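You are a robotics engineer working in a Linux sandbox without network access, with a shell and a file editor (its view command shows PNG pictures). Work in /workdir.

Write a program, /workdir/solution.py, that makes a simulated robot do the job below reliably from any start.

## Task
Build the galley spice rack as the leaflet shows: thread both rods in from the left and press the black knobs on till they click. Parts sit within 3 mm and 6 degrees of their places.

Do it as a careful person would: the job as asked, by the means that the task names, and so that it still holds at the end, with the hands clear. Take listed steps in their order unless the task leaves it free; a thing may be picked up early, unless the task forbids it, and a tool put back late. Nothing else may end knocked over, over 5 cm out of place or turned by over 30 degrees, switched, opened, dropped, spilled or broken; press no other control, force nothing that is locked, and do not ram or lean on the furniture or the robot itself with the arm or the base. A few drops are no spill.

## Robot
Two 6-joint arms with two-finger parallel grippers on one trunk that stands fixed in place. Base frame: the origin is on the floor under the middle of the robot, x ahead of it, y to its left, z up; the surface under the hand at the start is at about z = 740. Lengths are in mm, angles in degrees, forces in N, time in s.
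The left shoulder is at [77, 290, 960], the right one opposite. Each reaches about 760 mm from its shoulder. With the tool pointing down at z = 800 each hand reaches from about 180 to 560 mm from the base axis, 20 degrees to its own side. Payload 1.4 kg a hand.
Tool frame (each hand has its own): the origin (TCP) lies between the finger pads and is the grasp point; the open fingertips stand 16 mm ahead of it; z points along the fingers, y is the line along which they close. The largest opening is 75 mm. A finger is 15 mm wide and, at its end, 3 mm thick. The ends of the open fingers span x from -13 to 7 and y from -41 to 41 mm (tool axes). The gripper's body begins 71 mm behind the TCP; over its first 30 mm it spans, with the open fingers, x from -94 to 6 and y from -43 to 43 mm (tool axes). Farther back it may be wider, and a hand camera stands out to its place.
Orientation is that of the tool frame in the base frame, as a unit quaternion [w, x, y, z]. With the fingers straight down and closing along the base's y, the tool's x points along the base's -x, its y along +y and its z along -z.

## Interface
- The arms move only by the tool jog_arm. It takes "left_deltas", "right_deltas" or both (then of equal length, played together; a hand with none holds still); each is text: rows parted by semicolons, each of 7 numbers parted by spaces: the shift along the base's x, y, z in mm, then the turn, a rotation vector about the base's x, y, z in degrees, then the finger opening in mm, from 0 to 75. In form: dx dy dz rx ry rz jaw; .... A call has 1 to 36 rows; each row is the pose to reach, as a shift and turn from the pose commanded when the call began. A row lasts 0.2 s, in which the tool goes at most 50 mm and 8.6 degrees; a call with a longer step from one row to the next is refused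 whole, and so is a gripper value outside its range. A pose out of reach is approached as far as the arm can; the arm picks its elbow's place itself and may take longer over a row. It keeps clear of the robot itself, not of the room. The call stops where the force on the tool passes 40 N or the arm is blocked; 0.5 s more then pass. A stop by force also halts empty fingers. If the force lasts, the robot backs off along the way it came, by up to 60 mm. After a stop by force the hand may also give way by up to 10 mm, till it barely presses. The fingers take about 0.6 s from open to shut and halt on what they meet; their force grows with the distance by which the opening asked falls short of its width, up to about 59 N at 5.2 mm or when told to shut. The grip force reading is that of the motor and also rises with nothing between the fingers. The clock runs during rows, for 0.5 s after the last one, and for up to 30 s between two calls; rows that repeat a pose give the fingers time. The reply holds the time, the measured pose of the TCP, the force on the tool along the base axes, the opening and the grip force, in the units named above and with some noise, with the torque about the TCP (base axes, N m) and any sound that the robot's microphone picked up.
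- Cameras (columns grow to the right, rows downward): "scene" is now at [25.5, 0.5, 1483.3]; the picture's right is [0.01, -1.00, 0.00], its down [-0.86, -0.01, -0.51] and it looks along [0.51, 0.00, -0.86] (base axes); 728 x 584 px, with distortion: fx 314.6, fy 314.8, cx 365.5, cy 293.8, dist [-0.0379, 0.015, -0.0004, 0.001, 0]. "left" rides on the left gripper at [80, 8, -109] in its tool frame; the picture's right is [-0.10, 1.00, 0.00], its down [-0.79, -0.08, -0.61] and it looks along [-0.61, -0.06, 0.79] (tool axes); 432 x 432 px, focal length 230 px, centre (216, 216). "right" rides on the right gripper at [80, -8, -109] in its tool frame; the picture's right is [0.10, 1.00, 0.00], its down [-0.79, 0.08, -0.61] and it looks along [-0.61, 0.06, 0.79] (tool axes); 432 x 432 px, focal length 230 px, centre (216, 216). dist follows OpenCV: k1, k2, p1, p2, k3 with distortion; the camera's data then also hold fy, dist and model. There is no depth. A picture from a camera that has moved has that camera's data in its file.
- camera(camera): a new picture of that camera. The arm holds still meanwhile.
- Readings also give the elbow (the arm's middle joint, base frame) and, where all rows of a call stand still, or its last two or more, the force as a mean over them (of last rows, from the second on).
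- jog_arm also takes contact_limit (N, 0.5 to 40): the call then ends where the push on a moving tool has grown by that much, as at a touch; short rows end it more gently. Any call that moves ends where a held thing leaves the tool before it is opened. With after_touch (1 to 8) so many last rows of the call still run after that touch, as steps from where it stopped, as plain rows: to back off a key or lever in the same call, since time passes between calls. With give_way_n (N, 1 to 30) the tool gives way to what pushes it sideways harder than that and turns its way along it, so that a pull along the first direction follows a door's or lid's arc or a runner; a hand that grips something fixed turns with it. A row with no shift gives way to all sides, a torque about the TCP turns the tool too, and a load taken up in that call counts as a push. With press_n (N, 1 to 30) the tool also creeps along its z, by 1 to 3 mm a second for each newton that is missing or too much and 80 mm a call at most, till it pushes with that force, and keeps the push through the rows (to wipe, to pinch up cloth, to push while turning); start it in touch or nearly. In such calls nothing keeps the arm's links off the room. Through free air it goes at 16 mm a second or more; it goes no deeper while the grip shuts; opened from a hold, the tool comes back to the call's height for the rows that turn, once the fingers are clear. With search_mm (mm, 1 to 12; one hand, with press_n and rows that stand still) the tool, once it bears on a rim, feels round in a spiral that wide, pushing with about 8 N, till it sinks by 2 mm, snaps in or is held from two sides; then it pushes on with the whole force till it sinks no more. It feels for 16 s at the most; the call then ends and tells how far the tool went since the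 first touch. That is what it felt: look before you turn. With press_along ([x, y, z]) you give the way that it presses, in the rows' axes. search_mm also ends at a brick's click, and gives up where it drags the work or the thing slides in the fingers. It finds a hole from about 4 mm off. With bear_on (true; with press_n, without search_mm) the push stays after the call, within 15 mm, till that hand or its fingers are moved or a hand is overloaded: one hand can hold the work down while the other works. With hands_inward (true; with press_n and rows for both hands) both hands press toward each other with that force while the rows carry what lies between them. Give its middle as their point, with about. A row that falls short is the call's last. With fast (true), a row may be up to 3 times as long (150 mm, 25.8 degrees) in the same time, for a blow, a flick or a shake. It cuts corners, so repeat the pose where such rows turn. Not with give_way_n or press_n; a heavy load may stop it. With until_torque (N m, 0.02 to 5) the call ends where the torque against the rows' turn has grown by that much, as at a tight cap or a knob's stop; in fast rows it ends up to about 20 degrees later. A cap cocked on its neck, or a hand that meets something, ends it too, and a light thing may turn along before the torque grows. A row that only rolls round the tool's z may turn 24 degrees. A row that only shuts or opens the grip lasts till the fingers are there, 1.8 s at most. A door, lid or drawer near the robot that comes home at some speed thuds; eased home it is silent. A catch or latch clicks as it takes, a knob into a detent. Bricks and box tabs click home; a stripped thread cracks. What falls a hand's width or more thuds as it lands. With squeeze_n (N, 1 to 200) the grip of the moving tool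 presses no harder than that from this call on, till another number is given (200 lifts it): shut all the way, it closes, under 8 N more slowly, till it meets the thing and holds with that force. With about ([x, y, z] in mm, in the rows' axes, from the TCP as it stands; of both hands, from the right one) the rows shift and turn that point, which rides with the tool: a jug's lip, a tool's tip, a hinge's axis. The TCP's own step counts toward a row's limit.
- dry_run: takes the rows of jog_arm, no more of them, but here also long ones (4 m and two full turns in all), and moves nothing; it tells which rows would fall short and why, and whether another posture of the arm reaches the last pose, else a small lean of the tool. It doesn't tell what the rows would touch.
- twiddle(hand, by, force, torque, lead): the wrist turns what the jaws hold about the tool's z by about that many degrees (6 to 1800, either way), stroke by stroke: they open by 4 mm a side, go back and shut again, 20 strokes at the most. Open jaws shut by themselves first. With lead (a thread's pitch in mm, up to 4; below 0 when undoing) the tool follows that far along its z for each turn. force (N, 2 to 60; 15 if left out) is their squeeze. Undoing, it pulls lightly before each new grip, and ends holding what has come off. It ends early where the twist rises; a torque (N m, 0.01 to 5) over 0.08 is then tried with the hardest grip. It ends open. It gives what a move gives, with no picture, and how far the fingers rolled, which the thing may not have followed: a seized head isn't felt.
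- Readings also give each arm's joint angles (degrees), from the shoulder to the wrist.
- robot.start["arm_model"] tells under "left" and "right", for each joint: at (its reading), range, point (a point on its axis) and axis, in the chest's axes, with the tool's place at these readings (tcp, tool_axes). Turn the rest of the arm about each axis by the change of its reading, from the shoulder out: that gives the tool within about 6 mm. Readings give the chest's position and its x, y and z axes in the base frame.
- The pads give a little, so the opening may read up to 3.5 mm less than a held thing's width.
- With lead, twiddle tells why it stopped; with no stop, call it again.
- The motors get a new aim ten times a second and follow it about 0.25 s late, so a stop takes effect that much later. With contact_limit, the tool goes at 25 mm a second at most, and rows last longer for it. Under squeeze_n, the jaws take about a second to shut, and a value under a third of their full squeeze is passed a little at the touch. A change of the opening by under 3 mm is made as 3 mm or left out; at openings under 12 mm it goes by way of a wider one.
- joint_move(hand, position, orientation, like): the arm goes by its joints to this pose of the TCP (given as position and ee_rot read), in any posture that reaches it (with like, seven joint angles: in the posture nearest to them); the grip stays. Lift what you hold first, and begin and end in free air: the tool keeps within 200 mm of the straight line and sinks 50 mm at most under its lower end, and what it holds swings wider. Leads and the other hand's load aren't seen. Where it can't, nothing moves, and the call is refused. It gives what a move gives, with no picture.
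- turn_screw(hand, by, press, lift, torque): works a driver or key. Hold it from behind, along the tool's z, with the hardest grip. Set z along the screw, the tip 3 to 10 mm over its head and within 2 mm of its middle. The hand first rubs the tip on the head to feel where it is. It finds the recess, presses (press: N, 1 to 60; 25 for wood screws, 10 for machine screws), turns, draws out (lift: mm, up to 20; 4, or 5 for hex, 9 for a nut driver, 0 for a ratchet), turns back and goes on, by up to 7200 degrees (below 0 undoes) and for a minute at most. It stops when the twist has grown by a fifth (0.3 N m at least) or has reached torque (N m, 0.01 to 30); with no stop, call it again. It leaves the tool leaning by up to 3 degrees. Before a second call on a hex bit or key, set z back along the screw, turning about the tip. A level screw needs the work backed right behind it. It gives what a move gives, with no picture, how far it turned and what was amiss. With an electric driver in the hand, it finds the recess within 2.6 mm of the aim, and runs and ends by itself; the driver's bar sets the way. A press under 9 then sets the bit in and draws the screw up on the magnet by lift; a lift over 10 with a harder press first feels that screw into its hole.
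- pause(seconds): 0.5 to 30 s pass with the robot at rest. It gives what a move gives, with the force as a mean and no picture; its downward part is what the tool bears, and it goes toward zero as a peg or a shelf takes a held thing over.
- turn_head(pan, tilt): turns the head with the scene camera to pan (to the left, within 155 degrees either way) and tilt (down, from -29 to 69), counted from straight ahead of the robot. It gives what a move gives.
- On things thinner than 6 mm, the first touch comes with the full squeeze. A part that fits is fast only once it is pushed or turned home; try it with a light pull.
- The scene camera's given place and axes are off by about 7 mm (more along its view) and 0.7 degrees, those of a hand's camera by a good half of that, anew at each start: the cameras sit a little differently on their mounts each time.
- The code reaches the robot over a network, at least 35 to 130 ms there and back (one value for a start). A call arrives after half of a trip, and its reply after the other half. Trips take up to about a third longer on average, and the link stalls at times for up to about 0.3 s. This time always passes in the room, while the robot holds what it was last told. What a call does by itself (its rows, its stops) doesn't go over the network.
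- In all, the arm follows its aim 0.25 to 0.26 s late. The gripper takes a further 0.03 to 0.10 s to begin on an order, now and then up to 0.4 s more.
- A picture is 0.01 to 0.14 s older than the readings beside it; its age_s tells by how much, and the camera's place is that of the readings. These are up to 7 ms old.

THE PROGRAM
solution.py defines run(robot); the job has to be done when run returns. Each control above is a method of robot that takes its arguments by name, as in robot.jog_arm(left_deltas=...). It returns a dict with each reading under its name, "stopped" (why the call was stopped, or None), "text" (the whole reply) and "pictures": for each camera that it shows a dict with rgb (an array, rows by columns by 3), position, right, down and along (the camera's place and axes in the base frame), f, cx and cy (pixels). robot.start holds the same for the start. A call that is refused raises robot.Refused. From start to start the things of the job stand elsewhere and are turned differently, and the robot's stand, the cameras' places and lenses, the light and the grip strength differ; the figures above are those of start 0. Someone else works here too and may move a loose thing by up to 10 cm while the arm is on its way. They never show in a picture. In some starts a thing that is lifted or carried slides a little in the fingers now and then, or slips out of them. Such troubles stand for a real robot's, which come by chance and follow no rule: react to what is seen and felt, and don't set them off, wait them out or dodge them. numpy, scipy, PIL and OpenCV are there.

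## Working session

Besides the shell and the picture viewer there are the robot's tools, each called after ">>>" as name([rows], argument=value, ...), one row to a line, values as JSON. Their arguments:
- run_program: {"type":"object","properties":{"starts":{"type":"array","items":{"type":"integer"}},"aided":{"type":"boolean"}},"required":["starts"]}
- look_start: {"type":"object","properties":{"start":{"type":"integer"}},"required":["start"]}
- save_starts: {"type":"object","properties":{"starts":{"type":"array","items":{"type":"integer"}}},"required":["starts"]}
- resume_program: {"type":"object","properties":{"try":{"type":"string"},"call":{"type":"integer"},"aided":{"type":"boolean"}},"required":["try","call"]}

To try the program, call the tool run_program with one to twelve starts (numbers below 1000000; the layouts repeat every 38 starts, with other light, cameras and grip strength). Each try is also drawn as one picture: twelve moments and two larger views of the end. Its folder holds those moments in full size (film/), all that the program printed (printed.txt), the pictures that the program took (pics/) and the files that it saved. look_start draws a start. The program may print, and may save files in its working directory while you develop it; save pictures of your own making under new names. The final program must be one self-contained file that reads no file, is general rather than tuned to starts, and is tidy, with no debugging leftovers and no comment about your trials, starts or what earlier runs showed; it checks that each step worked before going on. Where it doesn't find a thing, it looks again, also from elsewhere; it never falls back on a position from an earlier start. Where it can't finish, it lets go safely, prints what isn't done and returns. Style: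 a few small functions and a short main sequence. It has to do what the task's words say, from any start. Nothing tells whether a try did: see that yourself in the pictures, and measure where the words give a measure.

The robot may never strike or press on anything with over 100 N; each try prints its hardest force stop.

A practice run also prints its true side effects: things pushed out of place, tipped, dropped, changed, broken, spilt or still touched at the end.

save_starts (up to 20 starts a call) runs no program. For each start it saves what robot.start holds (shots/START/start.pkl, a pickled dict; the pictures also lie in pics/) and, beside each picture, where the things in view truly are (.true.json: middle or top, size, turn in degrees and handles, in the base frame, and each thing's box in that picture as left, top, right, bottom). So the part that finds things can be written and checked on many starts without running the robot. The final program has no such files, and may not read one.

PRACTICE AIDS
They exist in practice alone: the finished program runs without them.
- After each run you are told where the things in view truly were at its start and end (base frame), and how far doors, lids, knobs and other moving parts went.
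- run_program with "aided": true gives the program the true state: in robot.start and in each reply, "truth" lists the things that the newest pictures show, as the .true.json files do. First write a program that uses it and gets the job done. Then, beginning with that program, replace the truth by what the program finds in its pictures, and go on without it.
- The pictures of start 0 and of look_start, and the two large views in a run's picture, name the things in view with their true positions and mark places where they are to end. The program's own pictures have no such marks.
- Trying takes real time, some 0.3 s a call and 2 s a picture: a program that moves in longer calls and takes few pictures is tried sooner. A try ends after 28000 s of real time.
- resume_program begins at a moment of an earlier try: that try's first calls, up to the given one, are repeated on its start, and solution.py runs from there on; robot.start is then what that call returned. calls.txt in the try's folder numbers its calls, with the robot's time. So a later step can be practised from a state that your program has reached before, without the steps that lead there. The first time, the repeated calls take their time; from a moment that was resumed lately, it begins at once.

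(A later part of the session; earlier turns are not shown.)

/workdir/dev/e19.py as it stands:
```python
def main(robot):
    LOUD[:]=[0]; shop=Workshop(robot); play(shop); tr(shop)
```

```bash
cd /workdir && wc -l src/*.py dev/dv.py dev/full.py dev/e19.py && cat mk.sh
```

```text
  159 src/a_core.py
  160 src/b_shapes.py
  162 src/c_look.py
  155 src/d_belief.py
   79 src/e_match.py
  134 src/f_world.py
  331 src/g_hand.py
  148 src/h_survey.py
  105 src/i_base.py
  118 src/j_plan.py
  167 src/k_take.py
  232 src/l_fit.py
   38 src/m_job.py
   81 dev/dv.py
   25 dev/full.py
    2 dev/e19.py
 2096 total
#!/bin/bash
cd /workdir; cat src/[a-y]_*.py dev/dv.py dev/full.py $1 > solution.py
```

```bash
cd /workdir && cat src/a_core.py src/b_shapes.py src/c_look.py src/d_belief.py
```

```text
"""Builds the galley spice rack: base, three uprights, back board, two rods, two knobs."""
import collections
import contextlib
import functools
import itertools

import cv2
import numpy as np
from scipy.linalg import block_diag
from scipy.ndimage import minimum_filter
from scipy.spatial import ConvexHull, cKDTree
from scipy.spatial.transform import Rotation

TABLE = 740.0
EX, EY, EZ = np.eye(3)


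class Trouble(Exception):
    """A step did not work out."""


class NoWay(Trouble):
    """An arm can't get to a pose."""


class Lost(Trouble):
    """A thing is not where it was thought to be."""

    def __init__(self, body):
        super().__init__(f"the {body.name} is not where it was")
        self.body = body


# ---------------------------------------------------------------- poses (4 x 4, mm, degrees)

def unit(v):
    return np.asarray(v, float) / (np.linalg.norm(v, axis=-1, keepdims=True) + 1e-12)


def shift(*v):
    T = np.eye(4)
    T[:3, 3] = np.ravel(v)
    return T


def turn(*v):
    T = np.eye(4)
    T[:3, :3] = cv2.Rodrigues(np.radians(np.ravel(v).astype(float)))[0]
    return T


def frame(x, y, z, origin):
    T = np.eye(4)
    T[:3] = np.column_stack([x, y, z, origin])
    return T


def inv(T):
    out = np.eye(4)
    out[:3, :3] = T[:3, :3].T
    out[:3, 3] = -T[:3, 3] @ T[:3, :3]
    return out


def carry(T, points):
    return np.asarray(points, float) @ T[:3, :3].T + T[:3, 3]


def rotvec(T):
    return np.degrees(Rotation.from_matrix(T[:3, :3]).as_rotvec())


def nudge(step):
    return shift(step[:3]) @ turn(step[3:])


def step_of(T):
    return np.r_[T[:3, 3], rotvec(T)]


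def twists(T):
    """Shifts along and turns about the axes of a frame, as motions about the base's origin (6 x 6)."""
    R = T[:3, :3]
    return np.block([[R, np.cross(T[:3, 3], R.T).T * np.pi / 180], [np.zeros((3, 3)), R]])


def gap(A, B):
    """Shift and turn, in base axes, that lead from pose A to pose B."""
    return np.r_[B[:3, 3] - A[:3, 3], rotvec(B[:3, :3] @ A[:3, :3].T)]


def moved(T, step):
    """The pose after a shift and a turn about its own origin, both in base axes."""
    out = turn(step[3:6]) @ T
    out[:3, 3] = T[:3, 3] + step[:3]
    return out


def heading(T):
    return np.degrees(np.arctan2(T[1, 0], T[0, 0]))


def wrap(angle):
    return (angle + 180) % 360 - 180


def standing(x, y, yaw, z=TABLE):
    return shift(x, y, z) @ turn(0, 0, yaw)


def hand_down(point, yaw=0.0, pitch=0.0, roll=0.0):
    """Tool pose with the fingers down; pitch leans them away from the camera's side."""
    return shift(point) @ turn(0, 0, yaw) @ turn(0, -pitch, 0) @ turn(roll, 0, 0) @ turn(0, 180, 0)


# ---------------------------------------------------------------- kinematics

SIDES = {"left": 1, "right": -1}
LINKS = np.array([[0, 0, 0], [20, 0, 0], [0, 0, 264], [245, 0, 60], [74, 0, 0], [0, 0, 0]], float)
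AXES = np.array([EZ, EY, EY, EY, EZ, EX])
FLANGE = frame(-EZ, EY, EX, [166.3, 0, -44])
LOWEST = np.array([-120, -88, -62, -88, -88, -118])
HIGHEST = np.array([120, 118, 85, 88, 88, 118])
MASSES = np.array([0, 1.5, 1.0, 0.45, 0.4, 0.75])
CENTRES = np.array([[0, 0, 0], [0, 0, 132], [122, 0, 30], [50, 0, 20], [20, 0, 0], [80, 0, -15]])


def chain(side, q):
    """Frames of the six joints, then of the tool."""
    T, frames = shift(60, 300 * side, 960), []
    for link, axis, angle in zip(LINKS, AXES, q):
        T = T @ shift(link) @ turn(axis * angle)
        frames.append(T)
    return frames + [T @ FLANGE]


def joints_for(side, T):
    """Joint angles for a tool pose, or None where it is beyond the arm's length."""
    wrist = T @ inv(FLANGE)
    x, y, z = wrist[:3, 3] - [60, 300 * side, 960]
    swing = np.arctan2(y, x)
    M = (turn(0, 0, -np.degrees(swing)) @ wrist)[:3, :3]
    slope = np.arctan2(-M[2, 0], M[0, 0])
    out, up = np.hypot(x, y) - 20 - 74 * np.cos(slope), z + 74 * np.sin(slope)
    span, fore = np.hypot(out, up), np.hypot(245, 60)
    if not 20 < span < 264 + fore:
        return None
    shoulder = np.arctan2(out, up) - np.arccos((264 ** 2 + span ** 2 - fore ** 2) / (528 * span))
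    forearm = np.arctan2(264 * np.cos(shoulder) - up, out - 264 * np.sin(shoulder)) + np.arctan2(60, 245)
    return wrap(np.degrees([swing, shoulder, forearm - shoulder, slope - forearm,
                            np.arcsin(np.clip(M[1, 0], -1, 1)), np.arctan2(-M[1, 2], M[1, 1])]))


def weight_torques(frames):
    """What the arm's own weight puts on each joint, in N m."""
    frames = np.array(frames[:6])
    moments = np.einsum("kij,kj->ki", frames, np.c_[CENTRES, np.ones(6)])[:, :3] * MASSES[:, None]
    levers = moments[::-1].cumsum(0)[::-1] - frames[:, :3, 3] * MASSES[::-1].cumsum()[::-1, None]
    return (np.cross(levers, -9.81e-3 * EZ) * np.einsum("kij,kj->ki", frames[:, :3, :3], AXES)).sum(1)


# ---------------------------------------------------------------- shapes of the parts

ALONG_X = frame(EY, EZ, EX, [0, 0, 0])
ALONG_Y = frame(EX, EZ, -EY, [0, 0, 0])
SLOTS = (-100, 0, 100)


def oblong(u0, u1, v0, v1):
    return [(u0, v0), (u1, v0), (u1, v1), (u0, v1)]


def ring(radius, u=0.0, v=0.0, n=24):
    a = (np.arange(n) + 0.5) * 2 * np.pi / n
    return np.c_[u + radius * np.cos(a), v + radius * np.sin(a)]


def raised(outline, level, T=np.eye(4)):
    return carry(T, np.c_[outline, np.full(len(outline), level)])


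def spanned(corners):
    """Points on the lines between the corners of a block."""
    return np.vstack([np.linspace(a, b, 6)[1:-1] for a, b in itertools.combinations(corners, 2)])


class Shape:
    """Sample points on a thing's edges, and convex blocks that fill it."""

    def __init__(self, stuff, spacing=3.0):
        self.stuff, self.spacing = stuff, spacing
        self.rows, self.blocks = [], []

    def edge(self, a, b, face1, face2, smooth=False):
        length = np.linalg.norm(b - a)
        n = max(1, int(round(length / self.spacing)))
        for k in range(n):
            self.rows.append([*(a + (b - a) * (k + 0.5) / n), *unit(b - a), *face1, *face2, length / n, smooth])

    def loft(self, low, high, axis, ends, sides):
        """The edges of a solid between two outlines (anticlockwise; clockwise for a hole)."""
        faces = unit(np.cross(np.roll(low, -1, 0) - low, high - low))
        for k, face in enumerate(faces):
            after = (k + 1) % len(faces)
            if ends[0]:
                self.edge(low[k], low[after], -axis, face)
            if ends[1]:
                self.edge(high[k], high[after], axis, face)
            if sides:
                self.edge(low[k], high[k], faces[k - 1], face, sides == "smooth")
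        return self

    def prism(self, outline, lo, hi, T=np.eye(4), ends=(1, 1), sides="sharp", pieces=None):
        for piece in [outline] if pieces is None else pieces:
            self.block(np.r_[raised(piece, lo, T), raised(piece, hi, T)])
        return self.loft(raised(outline, lo, T), raised(outline, hi, T), T[:3, 2], ends, sides)

    def hole(self, outline, lo, hi, T=np.eye(4), ends=(1, 1)):
        return self.prism(outline[::-1], lo, hi, T, ends, sides=None, pieces=[])

    def block(self, corners):
        hull = ConvexHull(corners)
        self.blocks.append((np.unique(hull.equations.round(5), axis=0), hull.points[hull.vertices]))
        return self

    def box(self, *ranges):
        return self.block(list(itertools.product(*ranges)))

    def done(self):
        rows = np.array(self.rows).reshape(-1, 14)
        self.points, self.tangents, self.face1, self.face2 = (rows[:, k:k + 3] for k in (0, 3, 6, 9))
        self.lengths, self.smooth = rows[:, 12], rows[:, 13] > 0
        self.corners = np.vstack([corners for _, corners in self.blocks])
        self.low, self.high = self.corners.min(0), self.corners.max(0)
        self.middle = (self.low + self.high) / 2
        self.probes = np.vstack([self.corners, self.points[::3]] + [spanned(c) for _, c in self.blocks if not self.rows])
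        return self


def base_shape():
    """x along it, y toward its back, origin under its middle."""
    shape = Shape("wood").prism(oblong(-118, 118, -44, 44), 0, 18)
    for x in SLOTS:
        shape.hole(oblong(x - 4.5, x + 4.5, -26, 14), 0, 18, ends=(0, 1))
    return shape.done()


def upright_shape():
    """Axes as the base's, origin at the height of its shoulders."""
    front = [(24.2, 82), (23, 85), (-29, 85), (-41, 73)]
    back = [(41, 0), (41, 85), (33, 85), (31.8, 82)]
    outline = [(-41, 0), (-26, 0), (-26, -16), (14, -16), (14, 0), *back, (31.8, 45), (24.2, 45), *front]
    pieces = [[(-41, 0), (24.2, 0), *front], oblong(0, 41, 0, 45), [(31.8, 0), *back], oblong(-26, 14, -16, 5)]
    shape = Shape("wood").prism(outline, -4.5, 4.5, ALONG_X, pieces=pieces)
    for z in (28, 60):
        shape.hole(ring(5.5, -28, z, 16), -4.5, 4.5, ALONG_X)
    return shape.done()


def board_shape():
    notch = [(-7.1, 0), (-5.1, 4), (-5.1, 45), (5.1, 45), (5.1, 4), (7.1, 0)]
    outline = [(-118, 0), *[(x + u, v) for x in SLOTS for u, v in notch], (118, 0), (118, 85), (-118, 85)]
    tabs = [(-118, -105.1), (-94.9, -5.1), (5.1, 94.9), (105.1, 118)]
    pieces = [oblong(-118, 118, 45, 85)] + [oblong(a, b, 0, 85) for a, b in tabs]
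    return Shape("wood").prism(outline, -3.5, 3.5, ALONG_Y, pieces=pieces).done()


def rod_shape():
    """x from the head to the tip, origin in its middle."""
    shape = Shape("steel").prism(ring(9), -113.5, -108.5, ALONG_X, sides="smooth")
    shape.prism(ring(4.8), -108.5, 102, ALONG_X, ends=(0, 1), sides="smooth")
    shape.prism(ring(2.8), 102, 111, ALONG_X, ends=(0, 0), sides="smooth")
    return shape.prism(ring(1.5, n=12), 111, 113.5, ALONG_X, ends=(0, 1), sides=None).done()


def knob_shape():
    """x out of its bore, origin in its middle."""
    shape = Shape("black", 2.0).prism(ring(10.1, n=8), -10, 10, ALONG_X)
    return shape.hole(ring(3.2, n=12), -10, 10, ALONG_X, ends=(0, 1)).done()


def grooved(shape, half, height, grooves, floor, lo, hi):
    """Adds a bar along x with grooves (from y, to y) in its top."""
    top = [p for a, b in grooves[::-1] for p in ((b, height), (b, floor), (a, floor), (a, height))]
    walls = np.reshape([-half, *np.ravel(grooves), half], (-1, 2))
    pieces = [oblong(-half, half, 0, floor)] + [oblong(a, b, 0, height) for a, b in walls]
    return shape.prism([(-half, 0), (half, 0), (half, height), *top, (-half, height)], lo, hi, ALONG_X, pieces=pieces)


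def rest_shape():
    shape = Shape("wood").prism(oblong(-15, 15, 0, 6), -65, 65, ALONG_X, ends=(0, 0))
    for x in (-70, 70):
        grooved(shape, 40, 22, [(-30, -18), (18, 30)], 16, x - 5, x + 5)
    return shape.done()


FINGER = [(-64, -60, 28), (-50, -48, 23.8), (-11, -25.8, 7.6), (16, -6.8, 2.8)]


@functools.lru_cache(None)
def gripper_shape(opening):
    """In tool axes. FINGER lists sections of a finger: z, x of its back edge, thickness."""
    shape = Shape("black", 2.0)
    for side in (-1, 1):
        cuts = [raised(oblong(x, 6.8, *sorted([side * opening / 2, side * (opening / 2 + t)])), z) for z, x, t in FINGER]
        for low, high in zip(cuts, cuts[1:]):
            shape.block(np.r_[low, high])
        shape.loft(cuts[2], cuts[3], EZ, (0, 1), "sharp")
    half = max(48, opening / 2 + 30)
    return shape.box((-94, 9), (-half, half), (-101, -62)).box((-80, 5), (-38, 38), (-200, -101)).done()


BASE, UPRIGHT, BOARD, ROD, KNOB = base_shape(), upright_shape(), board_shape(), rod_shape(), knob_shape()
UPRIGHT_HOLDER = Shape("wood").prism(oblong(-75, 75, -30, 30), 0, 23).done()
BOARD_HOLDER = grooved(Shape("wood"), 25, 24, [(-4.5, 4.5)], 6, -80, 80).done()
ROD_REST = rest_shape()
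CAMERA = Shape("black").box((-25, 25), (-25, 60), (-32, 4)).done()
WRIST = Shape("black").box((-35, 105), (-38, 38), (-38, 45)).box((38, 110), (-35, 35), (0, 102)).done()
FOREARM = Shape("black").box((0, 250), (-38, 38), (10, 95)).done()


# ---------------------------------------------------------------- pictures

def pick(image, uv):
    """Values of an image at points (..., 2), between pixels too."""
    flat = uv.reshape(-1, 2).astype(np.float32)
    flat = np.vstack([flat, np.zeros((-len(flat) % 256, 2), np.float32)]).reshape(-1, 256, 2)
    values = cv2.remap(image, flat, None, cv2.INTER_LINEAR, borderMode=cv2.BORDER_REPLICATE)
    return values.reshape(-1, *image.shape[2:])[:uv[..., 0].size].reshape(*uv.shape[:-1], *image.shape[2:])


def blurred(image, sigma):
    return cv2.GaussianBlur(image, (0, 0), sigma)


def slopes(image):
    return [cv2.Sobel(image, cv2.CV_32F, dx, 1 - dx, scale=0.125) for dx in (1, 0)]


def table_tint(rgb):
    """The colour of the bench, which is the commonest one in a picture from above."""
    pixels = blurred(rgb[:190].astype(np.float32), 2).reshape(-1, 3) + 1
    pixels = pixels[pixels.mean(1) > np.percentile(pixels.mean(1), 25)]
    hues = np.log(pixels[:, [0, 2]] / pixels[:, [1]])
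    counts, a, b = np.histogram2d(*hues.T, 60, [[-0.6, 0.6]] * 2)
    i, j = np.unravel_index(blurred(counts, 1.5).argmax(), counts.shape)
    tint = np.median(pixels[np.abs(hues - [a[i] + 0.01, b[j] + 0.01]).max(1) < 0.04], 0)
    return tint / tint.mean()


class Picture:
    """A hand camera's picture with maps of wood, of black things and of edges."""

    def __init__(self, shot, tint):
        self.f, self.centre = shot["f"], np.array([shot["cx"], shot["cy"]]) - 0.5
        self.rgb = (shot["rgb"] / tint).astype(np.float32)
        self.size = np.array(self.rgb.shape[1::-1])
        r, g, b = cv2.split(blurred(self.rgb, 0.7))
        self.light = (r + g + b) / 3
        warmth = (r - b) / np.minimum(r + b + 12, 170)
        wood = np.clip((warmth - 0.12) / 0.1, 0, 1)
        level = np.percentile(self.light[:200], 65)
        black = np.clip((0.66 - self.light / level) / 0.2, 0, 1) * np.clip((0.23 - (r - b) / (r + b + 60)) / 0.1, 0, 1)
        self.stuff = {"wood": wood, "black": black, "steel": 1 - wood}
        self.tone = {**self.stuff, "black": -2.5 * np.log(self.light + 12)}
        self.maps = {}

    def project(self, camera, points):
        local = (points - camera[:3, 3]) @ camera[:3, :3]
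        return self.centre + self.f * local[..., :2] / np.maximum(local[..., 2:], 1)

    def rays(self, camera, uv):
        return np.c_[(uv - self.centre) / self.f, np.ones(len(uv))] @ camera[:3, :3].T

    def edge_map(self, stuff, sigma):
        """Per pixel: the way out of that stuff (2 values) and the lie of edges (2 values)."""
        if (stuff, sigma) not in self.maps:
            gx, gy = slopes(blurred(self.rgb, 0.7))
            a, b = (gx * gx - gy * gy).mean(2), (2 * gx * gy).mean(2)
            strength = np.hypot(a, b) + (0.035 * (self.light + 20)) ** 2
            lie = [blurred(c / strength, sigma) * np.hypot(sigma, 1.2) * 0.7 for c in (a, b)]
            out = [-c * np.hypot(sigma, 0.6) * 2.5 for c in slopes(blurred(self.stuff[stuff], sigma))]
            self.maps[stuff, sigma] = cv2.merge(out + lie)
        return self.maps[stuff, sigma]

    def merit(self, stuff, sigma, uv, normal, bare):
        """How well points lie on edges; bare ones should also part the stuff from something else."""
        m = pick(self.edge_map(stuff, sigma), uv)
        nx, ny = normal[..., 0], normal[..., 1]
        lie = np.clip(m[..., 2] * (nx * nx - ny * ny) + m[..., 3] * 2 * nx * ny, -0.3, 1)
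        out = np.clip(m[..., 0] * nx + m[..., 1] * ny, -0.5, 1)
        inside = ((uv > 0) & (uv < self.size - 1)).all(-1)
        return inside * np.where(bare, 0.7 * out + 0.3 * lie, 0.5 * lie)

    def find_edges(self, stuff, uv, normal, outline, bare, spread):
        """For each point the offset along its normal to the likeliest edge, and that edge's worth."""
        reach = np.ceil(3 * spread + 2.5)
        steps = np.arange(-reach, reach + 0.1, 0.5)
        at = uv[:, None] + steps[:, None] * normal[:, None]
        along = normal[:, None, ::-1] * [1, -1]
        colour = sum(pick(self.rgb, at + k * along) for k in (-1, 0, 1)) / 3
        colour = (colour[:, :-2] + 2 * colour[:, 1:-1] + colour[:, 2:]) / 4
        slope = np.linalg.norm(colour[:, 2:] - colour[:, :-2], axis=2) / np.sqrt(3)
        steps = steps[2:-2]
        made, tone = (np.pad(pick(image[stuff], at), ((0, 0), (1, 1)), "edge") for image in (self.stuff, self.tone))
        before, after = made[:, :-6], made[:, 6:]
        worth = np.tanh(slope / (colour[:, 1:-1].mean(2) + 20) / 0.07)
        worth *= np.where(outline[:, None], before, np.minimum(before, after) if stuff == "wood" else 1)
        worth *= np.where(bare[:, None], 0.25 + 0.75 * np.clip(tone[:, :-6] - tone[:, 6:], 0, 1), 1)
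        peak = (slope[:, 1:-1] >= slope[:, :-2]) & (slope[:, 1:-1] > slope[:, 2:])
        score = peak * worth[:, 1:-1] * np.sqrt(slope[:, 1:-1]) * np.exp(-0.5 * (steps[1:-1] / spread) ** 2)
        i, k = np.arange(len(uv)), score.argmax(1) + 1
        a, b, c = slope[i, k - 1], slope[i, k], slope[i, k + 1]
        offset = steps[k] + 0.25 * (c - a) / np.maximum(2 * b - a - c, 1e-6)
        return np.where(score.max(1) > 0, offset, 0), worth[i, k] * (score.max(1) > 1e-3)


def crossing(eye, targets, planes, margin):
    """Where the lines from the eye (0) to the targets (1) enter and leave a convex block."""
    start = planes[:, :3] @ eye + planes[:, 3] - margin
    rate = (targets - eye) @ planes[:, :3].T
    t = -start / np.where(np.abs(rate) < 1e-9, 1e-9, rate)
    return np.where(rate <= -1e-9, t, 0).max(1), np.where(rate > -1e-9, t, np.inf).min(1)


def obstructed(eye, targets, placed, beyond=False):
    """Which targets have one of the placed shapes before them (or anywhere on their ray)."""
    hit = np.zeros(len(targets), bool)
    for shape, T, margin in placed:
        back = inv(T)
        local_eye, local = carry(back, eye), carry(back, targets)
        bounds = np.r_[np.c_[np.eye(3), -shape.high], np.c_[-np.eye(3), shape.low]]
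        first, last = crossing(local_eye, local, bounds, margin)
        near = np.flatnonzero((first < last) & ~hit & (beyond | (first < 1)))
        for planes, _ in shape.blocks if len(near) else []:
            first, last = crossing(local_eye, local[near], planes, margin)
            hit[near] |= (first < last) & (beyond | (first < 1))
    return hit


class Edges:
    """The edge points of one placed shape that a camera should see."""

    def __init__(self, picture, camera, shape, T, placed):
        eye = camera[:3, 3]
        sight = carry(inv(T), eye) - shape.points
        front1, front2 = ((face * sight).sum(1) > 0 for face in (shape.face1, shape.face2))
        points = carry(T, shape.points)
        uv = picture.project(camera, points)
        keep = np.where(shape.smooth, front1 != front2, front1 | front2)
        keep &= ((uv > 3) & (uv < picture.size - 4)).all(1) & ((points - eye) @ camera[:3, 2] > 30)
        keep[keep] = ~obstructed(eye, points[keep], placed)
        points, uv, self.outline = points[keep], uv[keep], (front1 != front2)[keep]
        self.points, self.index = points, np.flatnonzero(keep)
        along = picture.project(camera, points + shape.tangents[keep] @ T[:3, :3].T * 0.1) - uv
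        span = np.linalg.norm(along, axis=1) + 1e-9
        normal = along[:, ::-1] * [1, -1] / span[:, None]
        outward = picture.project(camera, points + (shape.face1 + shape.face2)[keep] @ T[:3, :3].T * 0.1) - uv
        self.normal = normal * np.where((normal * outward).sum(1) < 0, -1, 1)[:, None]
        self.weight = np.minimum(span * 10 * shape.lengths[keep] / 4, 1)
        alike = [p for p in placed if p[0].stuff == shape.stuff]
        beside = eye + picture.rays(camera, uv + 2.5 * self.normal)
        self.bare = self.outline & ~obstructed(eye, beside, alike, beyond=True)
        if shape.stuff == "steel":
            self.bare = self.outline & obstructed(eye, beside, [p for p in placed if p[0].stuff == "wood"], True)
        self.crowded = np.zeros(len(uv), bool)
        if len(uv) > 1:
            i, j = cKDTree(uv).query_pairs(4.0, output_type="ndarray").T
            apart = np.abs(((uv[i] - uv[j]) * self.normal[i]).sum(1))
            close = (np.abs((self.normal[i] * self.normal[j]).sum(1)) > 0.96) & (apart < 2.5)
            close &= np.abs(((shape.tangents[keep] @ T[:3, :3].T)[i] * unit(points[i] - points[j])).sum(1)) < 0.95
            self.crowded[i[close]] = self.crowded[j[close]] = True
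        self.weight = self.weight * np.where(self.crowded, np.where(self.outline, 0.25, 0.02), 1)


def image_motion(picture, camera, points):
    """How the points move in the picture (n, 2, 6) with a shift and a turn about the base's origin."""
    local = (points - camera[:3, 3]) @ camera[:3, :3]
    depth = local[:, 2, None, None]
    g = picture.f * (camera[:3, :2].T[None] - local[:, :2, None] / depth * camera[:3, 2]) / depth
    return np.concatenate([g, np.cross(points[:, None], g) * np.pi / 180], 2)


# ---------------------------------------------------------------- what is known, and how well

class Belief:
    """A Kalman filter over the arms' errors and the places of all things."""

    def __init__(self):
        self.P, self.members = np.zeros((0, 0)), []

    def enlist(self, member, sigma):
        member.slot = slice(len(self.P), len(self.P) + len(sigma))
        self.P = block_diag(self.P, np.diag(np.square(sigma)))
        self.members.append(member)

    def between(self, a, b):
        """How b moves against a (None: the room), in b's axes, with each error."""
        return np.linalg.solve(twists(b.pose), b.motion() - (a.motion() if a else 0))

    def spread(self, a, b):
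        J = self.between(a, b)
        return J @ self.P @ J.T

    def fuse(self, a, b, seen, information):
        """Takes in that b was seen at this pose in a's frame."""
        total = np.zeros(len(self.P))
        for _ in range(3):
            J = self.between(a, b)
            miss = step_of(inv(b.pose) @ (a.pose if a else np.eye(4)) @ seen)
            gain = self.P @ J.T @ np.linalg.solve(np.eye(6) + information @ J @ self.P @ J.T, information)
            step = gain @ (miss + J @ total) - total
            total += step
            for member in self.members:
                member.correct(step[member.slot])
        self.P = self.P - gain @ J @ self.P
        self.P = (self.P + self.P.T) / 2

    def fade(self, slot, keep, noise):
        """Keeps a share of what is known about some errors and adds new noise (a covariance) to them."""
        self.P[slot] *= keep
        self.P[:, slot] *= keep
        self.P[slot, slot] += noise


class Body:
    """A rigid thing that lies in the room or rides on another body or on a hand."""

    def __init__(self, belief, name, shape, local, sigma, parent=None):
        self.belief, self.name, self.shape = belief, name, shape
        self.local, self.parent = local, parent
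        self.found = False
        belief.enlist(self, sigma)

    @property
    def located(self):
        return self.parent.located if self.parent else self.found

    @property
    def pose(self):
        return self.parent.pose @ self.local if self.parent else self.local

    @property
    def lead(self):
        """What it stands on that lies in the room."""
        return self.parent.lead if isinstance(self.parent, Body) else self

    @property
    def middle(self):
        return carry(self.pose, self.shape.middle)

    def motion(self):
        J = self.parent.motion() if self.parent else np.zeros((6, len(self.belief.P)))
        J[:, self.slot] = twists(self.pose)
        return J

    def correct(self, step):
        self.local = self.local @ nudge(step)

    def rides_on(self, other):
        return self is other or (self.parent is not None and self.parent.rides_on(other))

    def attach(self, parent):
        """Stays where it is but moves with this parent from now on."""
        change = np.eye(len(self.belief.P))
        change[self.slot] = self.belief.between(parent, self)
        self.belief.P = change @ self.belief.P @ change.T
        self.local, self.parent = inv(parent.pose) @ self.pose if parent else self.pose, parent

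    def loosen(self, sigma, axes=np.eye(4), keep=1.0):
        """Allows for shifts along and turns about the axes of a frame that is given in the body's own."""
        A = twists(axes) * sigma
        self.belief.fade(self.slot, keep, A @ A.T)

    def put(self, local, sigma, parent=None, axes=np.eye(4)):
        self.local, self.parent = local, parent
        self.loosen(sigma, axes, keep=0)


JOINT_DOUBT = np.r_[[2, 2, 2, 3, 2, 3.5], [6, 4, 3, 0.4, 1, 0], [0, 0.05, 0.15, 0.3, 0.3, 0.3]]
SLOP = np.array([0.4, 0.4, 0.4, 0.1, 0.1, 0.1])


class Linkage:
    """An arm's true pose from its motors' angles, with errors that the pictures bring to light:
    the joints' zeros, the arm's footing, the joints' give under weight and a little slop."""

    located = True

    def __init__(self, belief, side):
        self.belief, self.side = belief, side
        self.errors, self.q = np.zeros(24), np.zeros(6)
        self.shoulder = shift(60, 300 * side, 920)
        belief.enlist(self, np.r_[JOINT_DOUBT, SLOP])
        self.correct(0)

    def correct(self, step):
        self.errors = self.errors + step
        self.zeros, footing, self.give, slop = self.errors.reshape(4, 6)
        self.footing, self.slop = self.shoulder @ nudge(footing) @ inv(self.shoulder), nudge(slop)
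        self.torques = weight_torques(chain(self.side, self.q + self.zeros))
        self.frames = self.footing @ chain(self.side, self.q + self.zeros + self.give * self.torques)
        self.pose = self.frames[-1] @ self.slop

    def rides_on(self, other):
        return self is other

    def turn_to(self, q):
        keep = np.exp(-np.abs(q - self.q).max() / 25)
        self.belief.fade(slice(self.slot.stop - 6, self.slot.stop), keep, np.diag(SLOP ** 2) * (1 - keep ** 2))
        self.q = q
        self.correct(np.r_[np.zeros(18), self.errors[18:] * (keep - 1)])

    def joint_twists(self):
        return np.array([twists(F)[:, 3:] @ axis for F, axis in zip(self.frames, AXES)]).T

    def joint_levers(self, point):
        """How far a point that rides on the tool moves with a degree of each joint (6 x 3)."""
        joints = self.joint_twists()
        return joints[:3].T + np.cross(joints[3:].T, point) * np.pi / 180

    def motion(self):
        J, joints = np.zeros((6, len(self.belief.P))), self.joint_twists()
        J[:, self.slot] = np.c_[joints, twists(self.shoulder), joints * self.torques, twists(self.pose)]
        return J

    def motors(self, T, exact=True):
        """The motors' angles that bring the tool to a true pose, or None."""
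        q = joints_for(self.side, inv(self.footing) @ T @ inv(self.slop))
        if q is not None:
            return q - self.zeros - self.give * (weight_torques(chain(self.side, q)) if exact else self.torques)

    def leeway(self, T):
        """Degrees left to the nearest joint limit or to the stretched elbow; below 0 is out of reach."""
        q = self.motors(T, exact=False)
        return -99.0 if q is None else min((q - LOWEST).min(), (HIGHEST - q).min())
```

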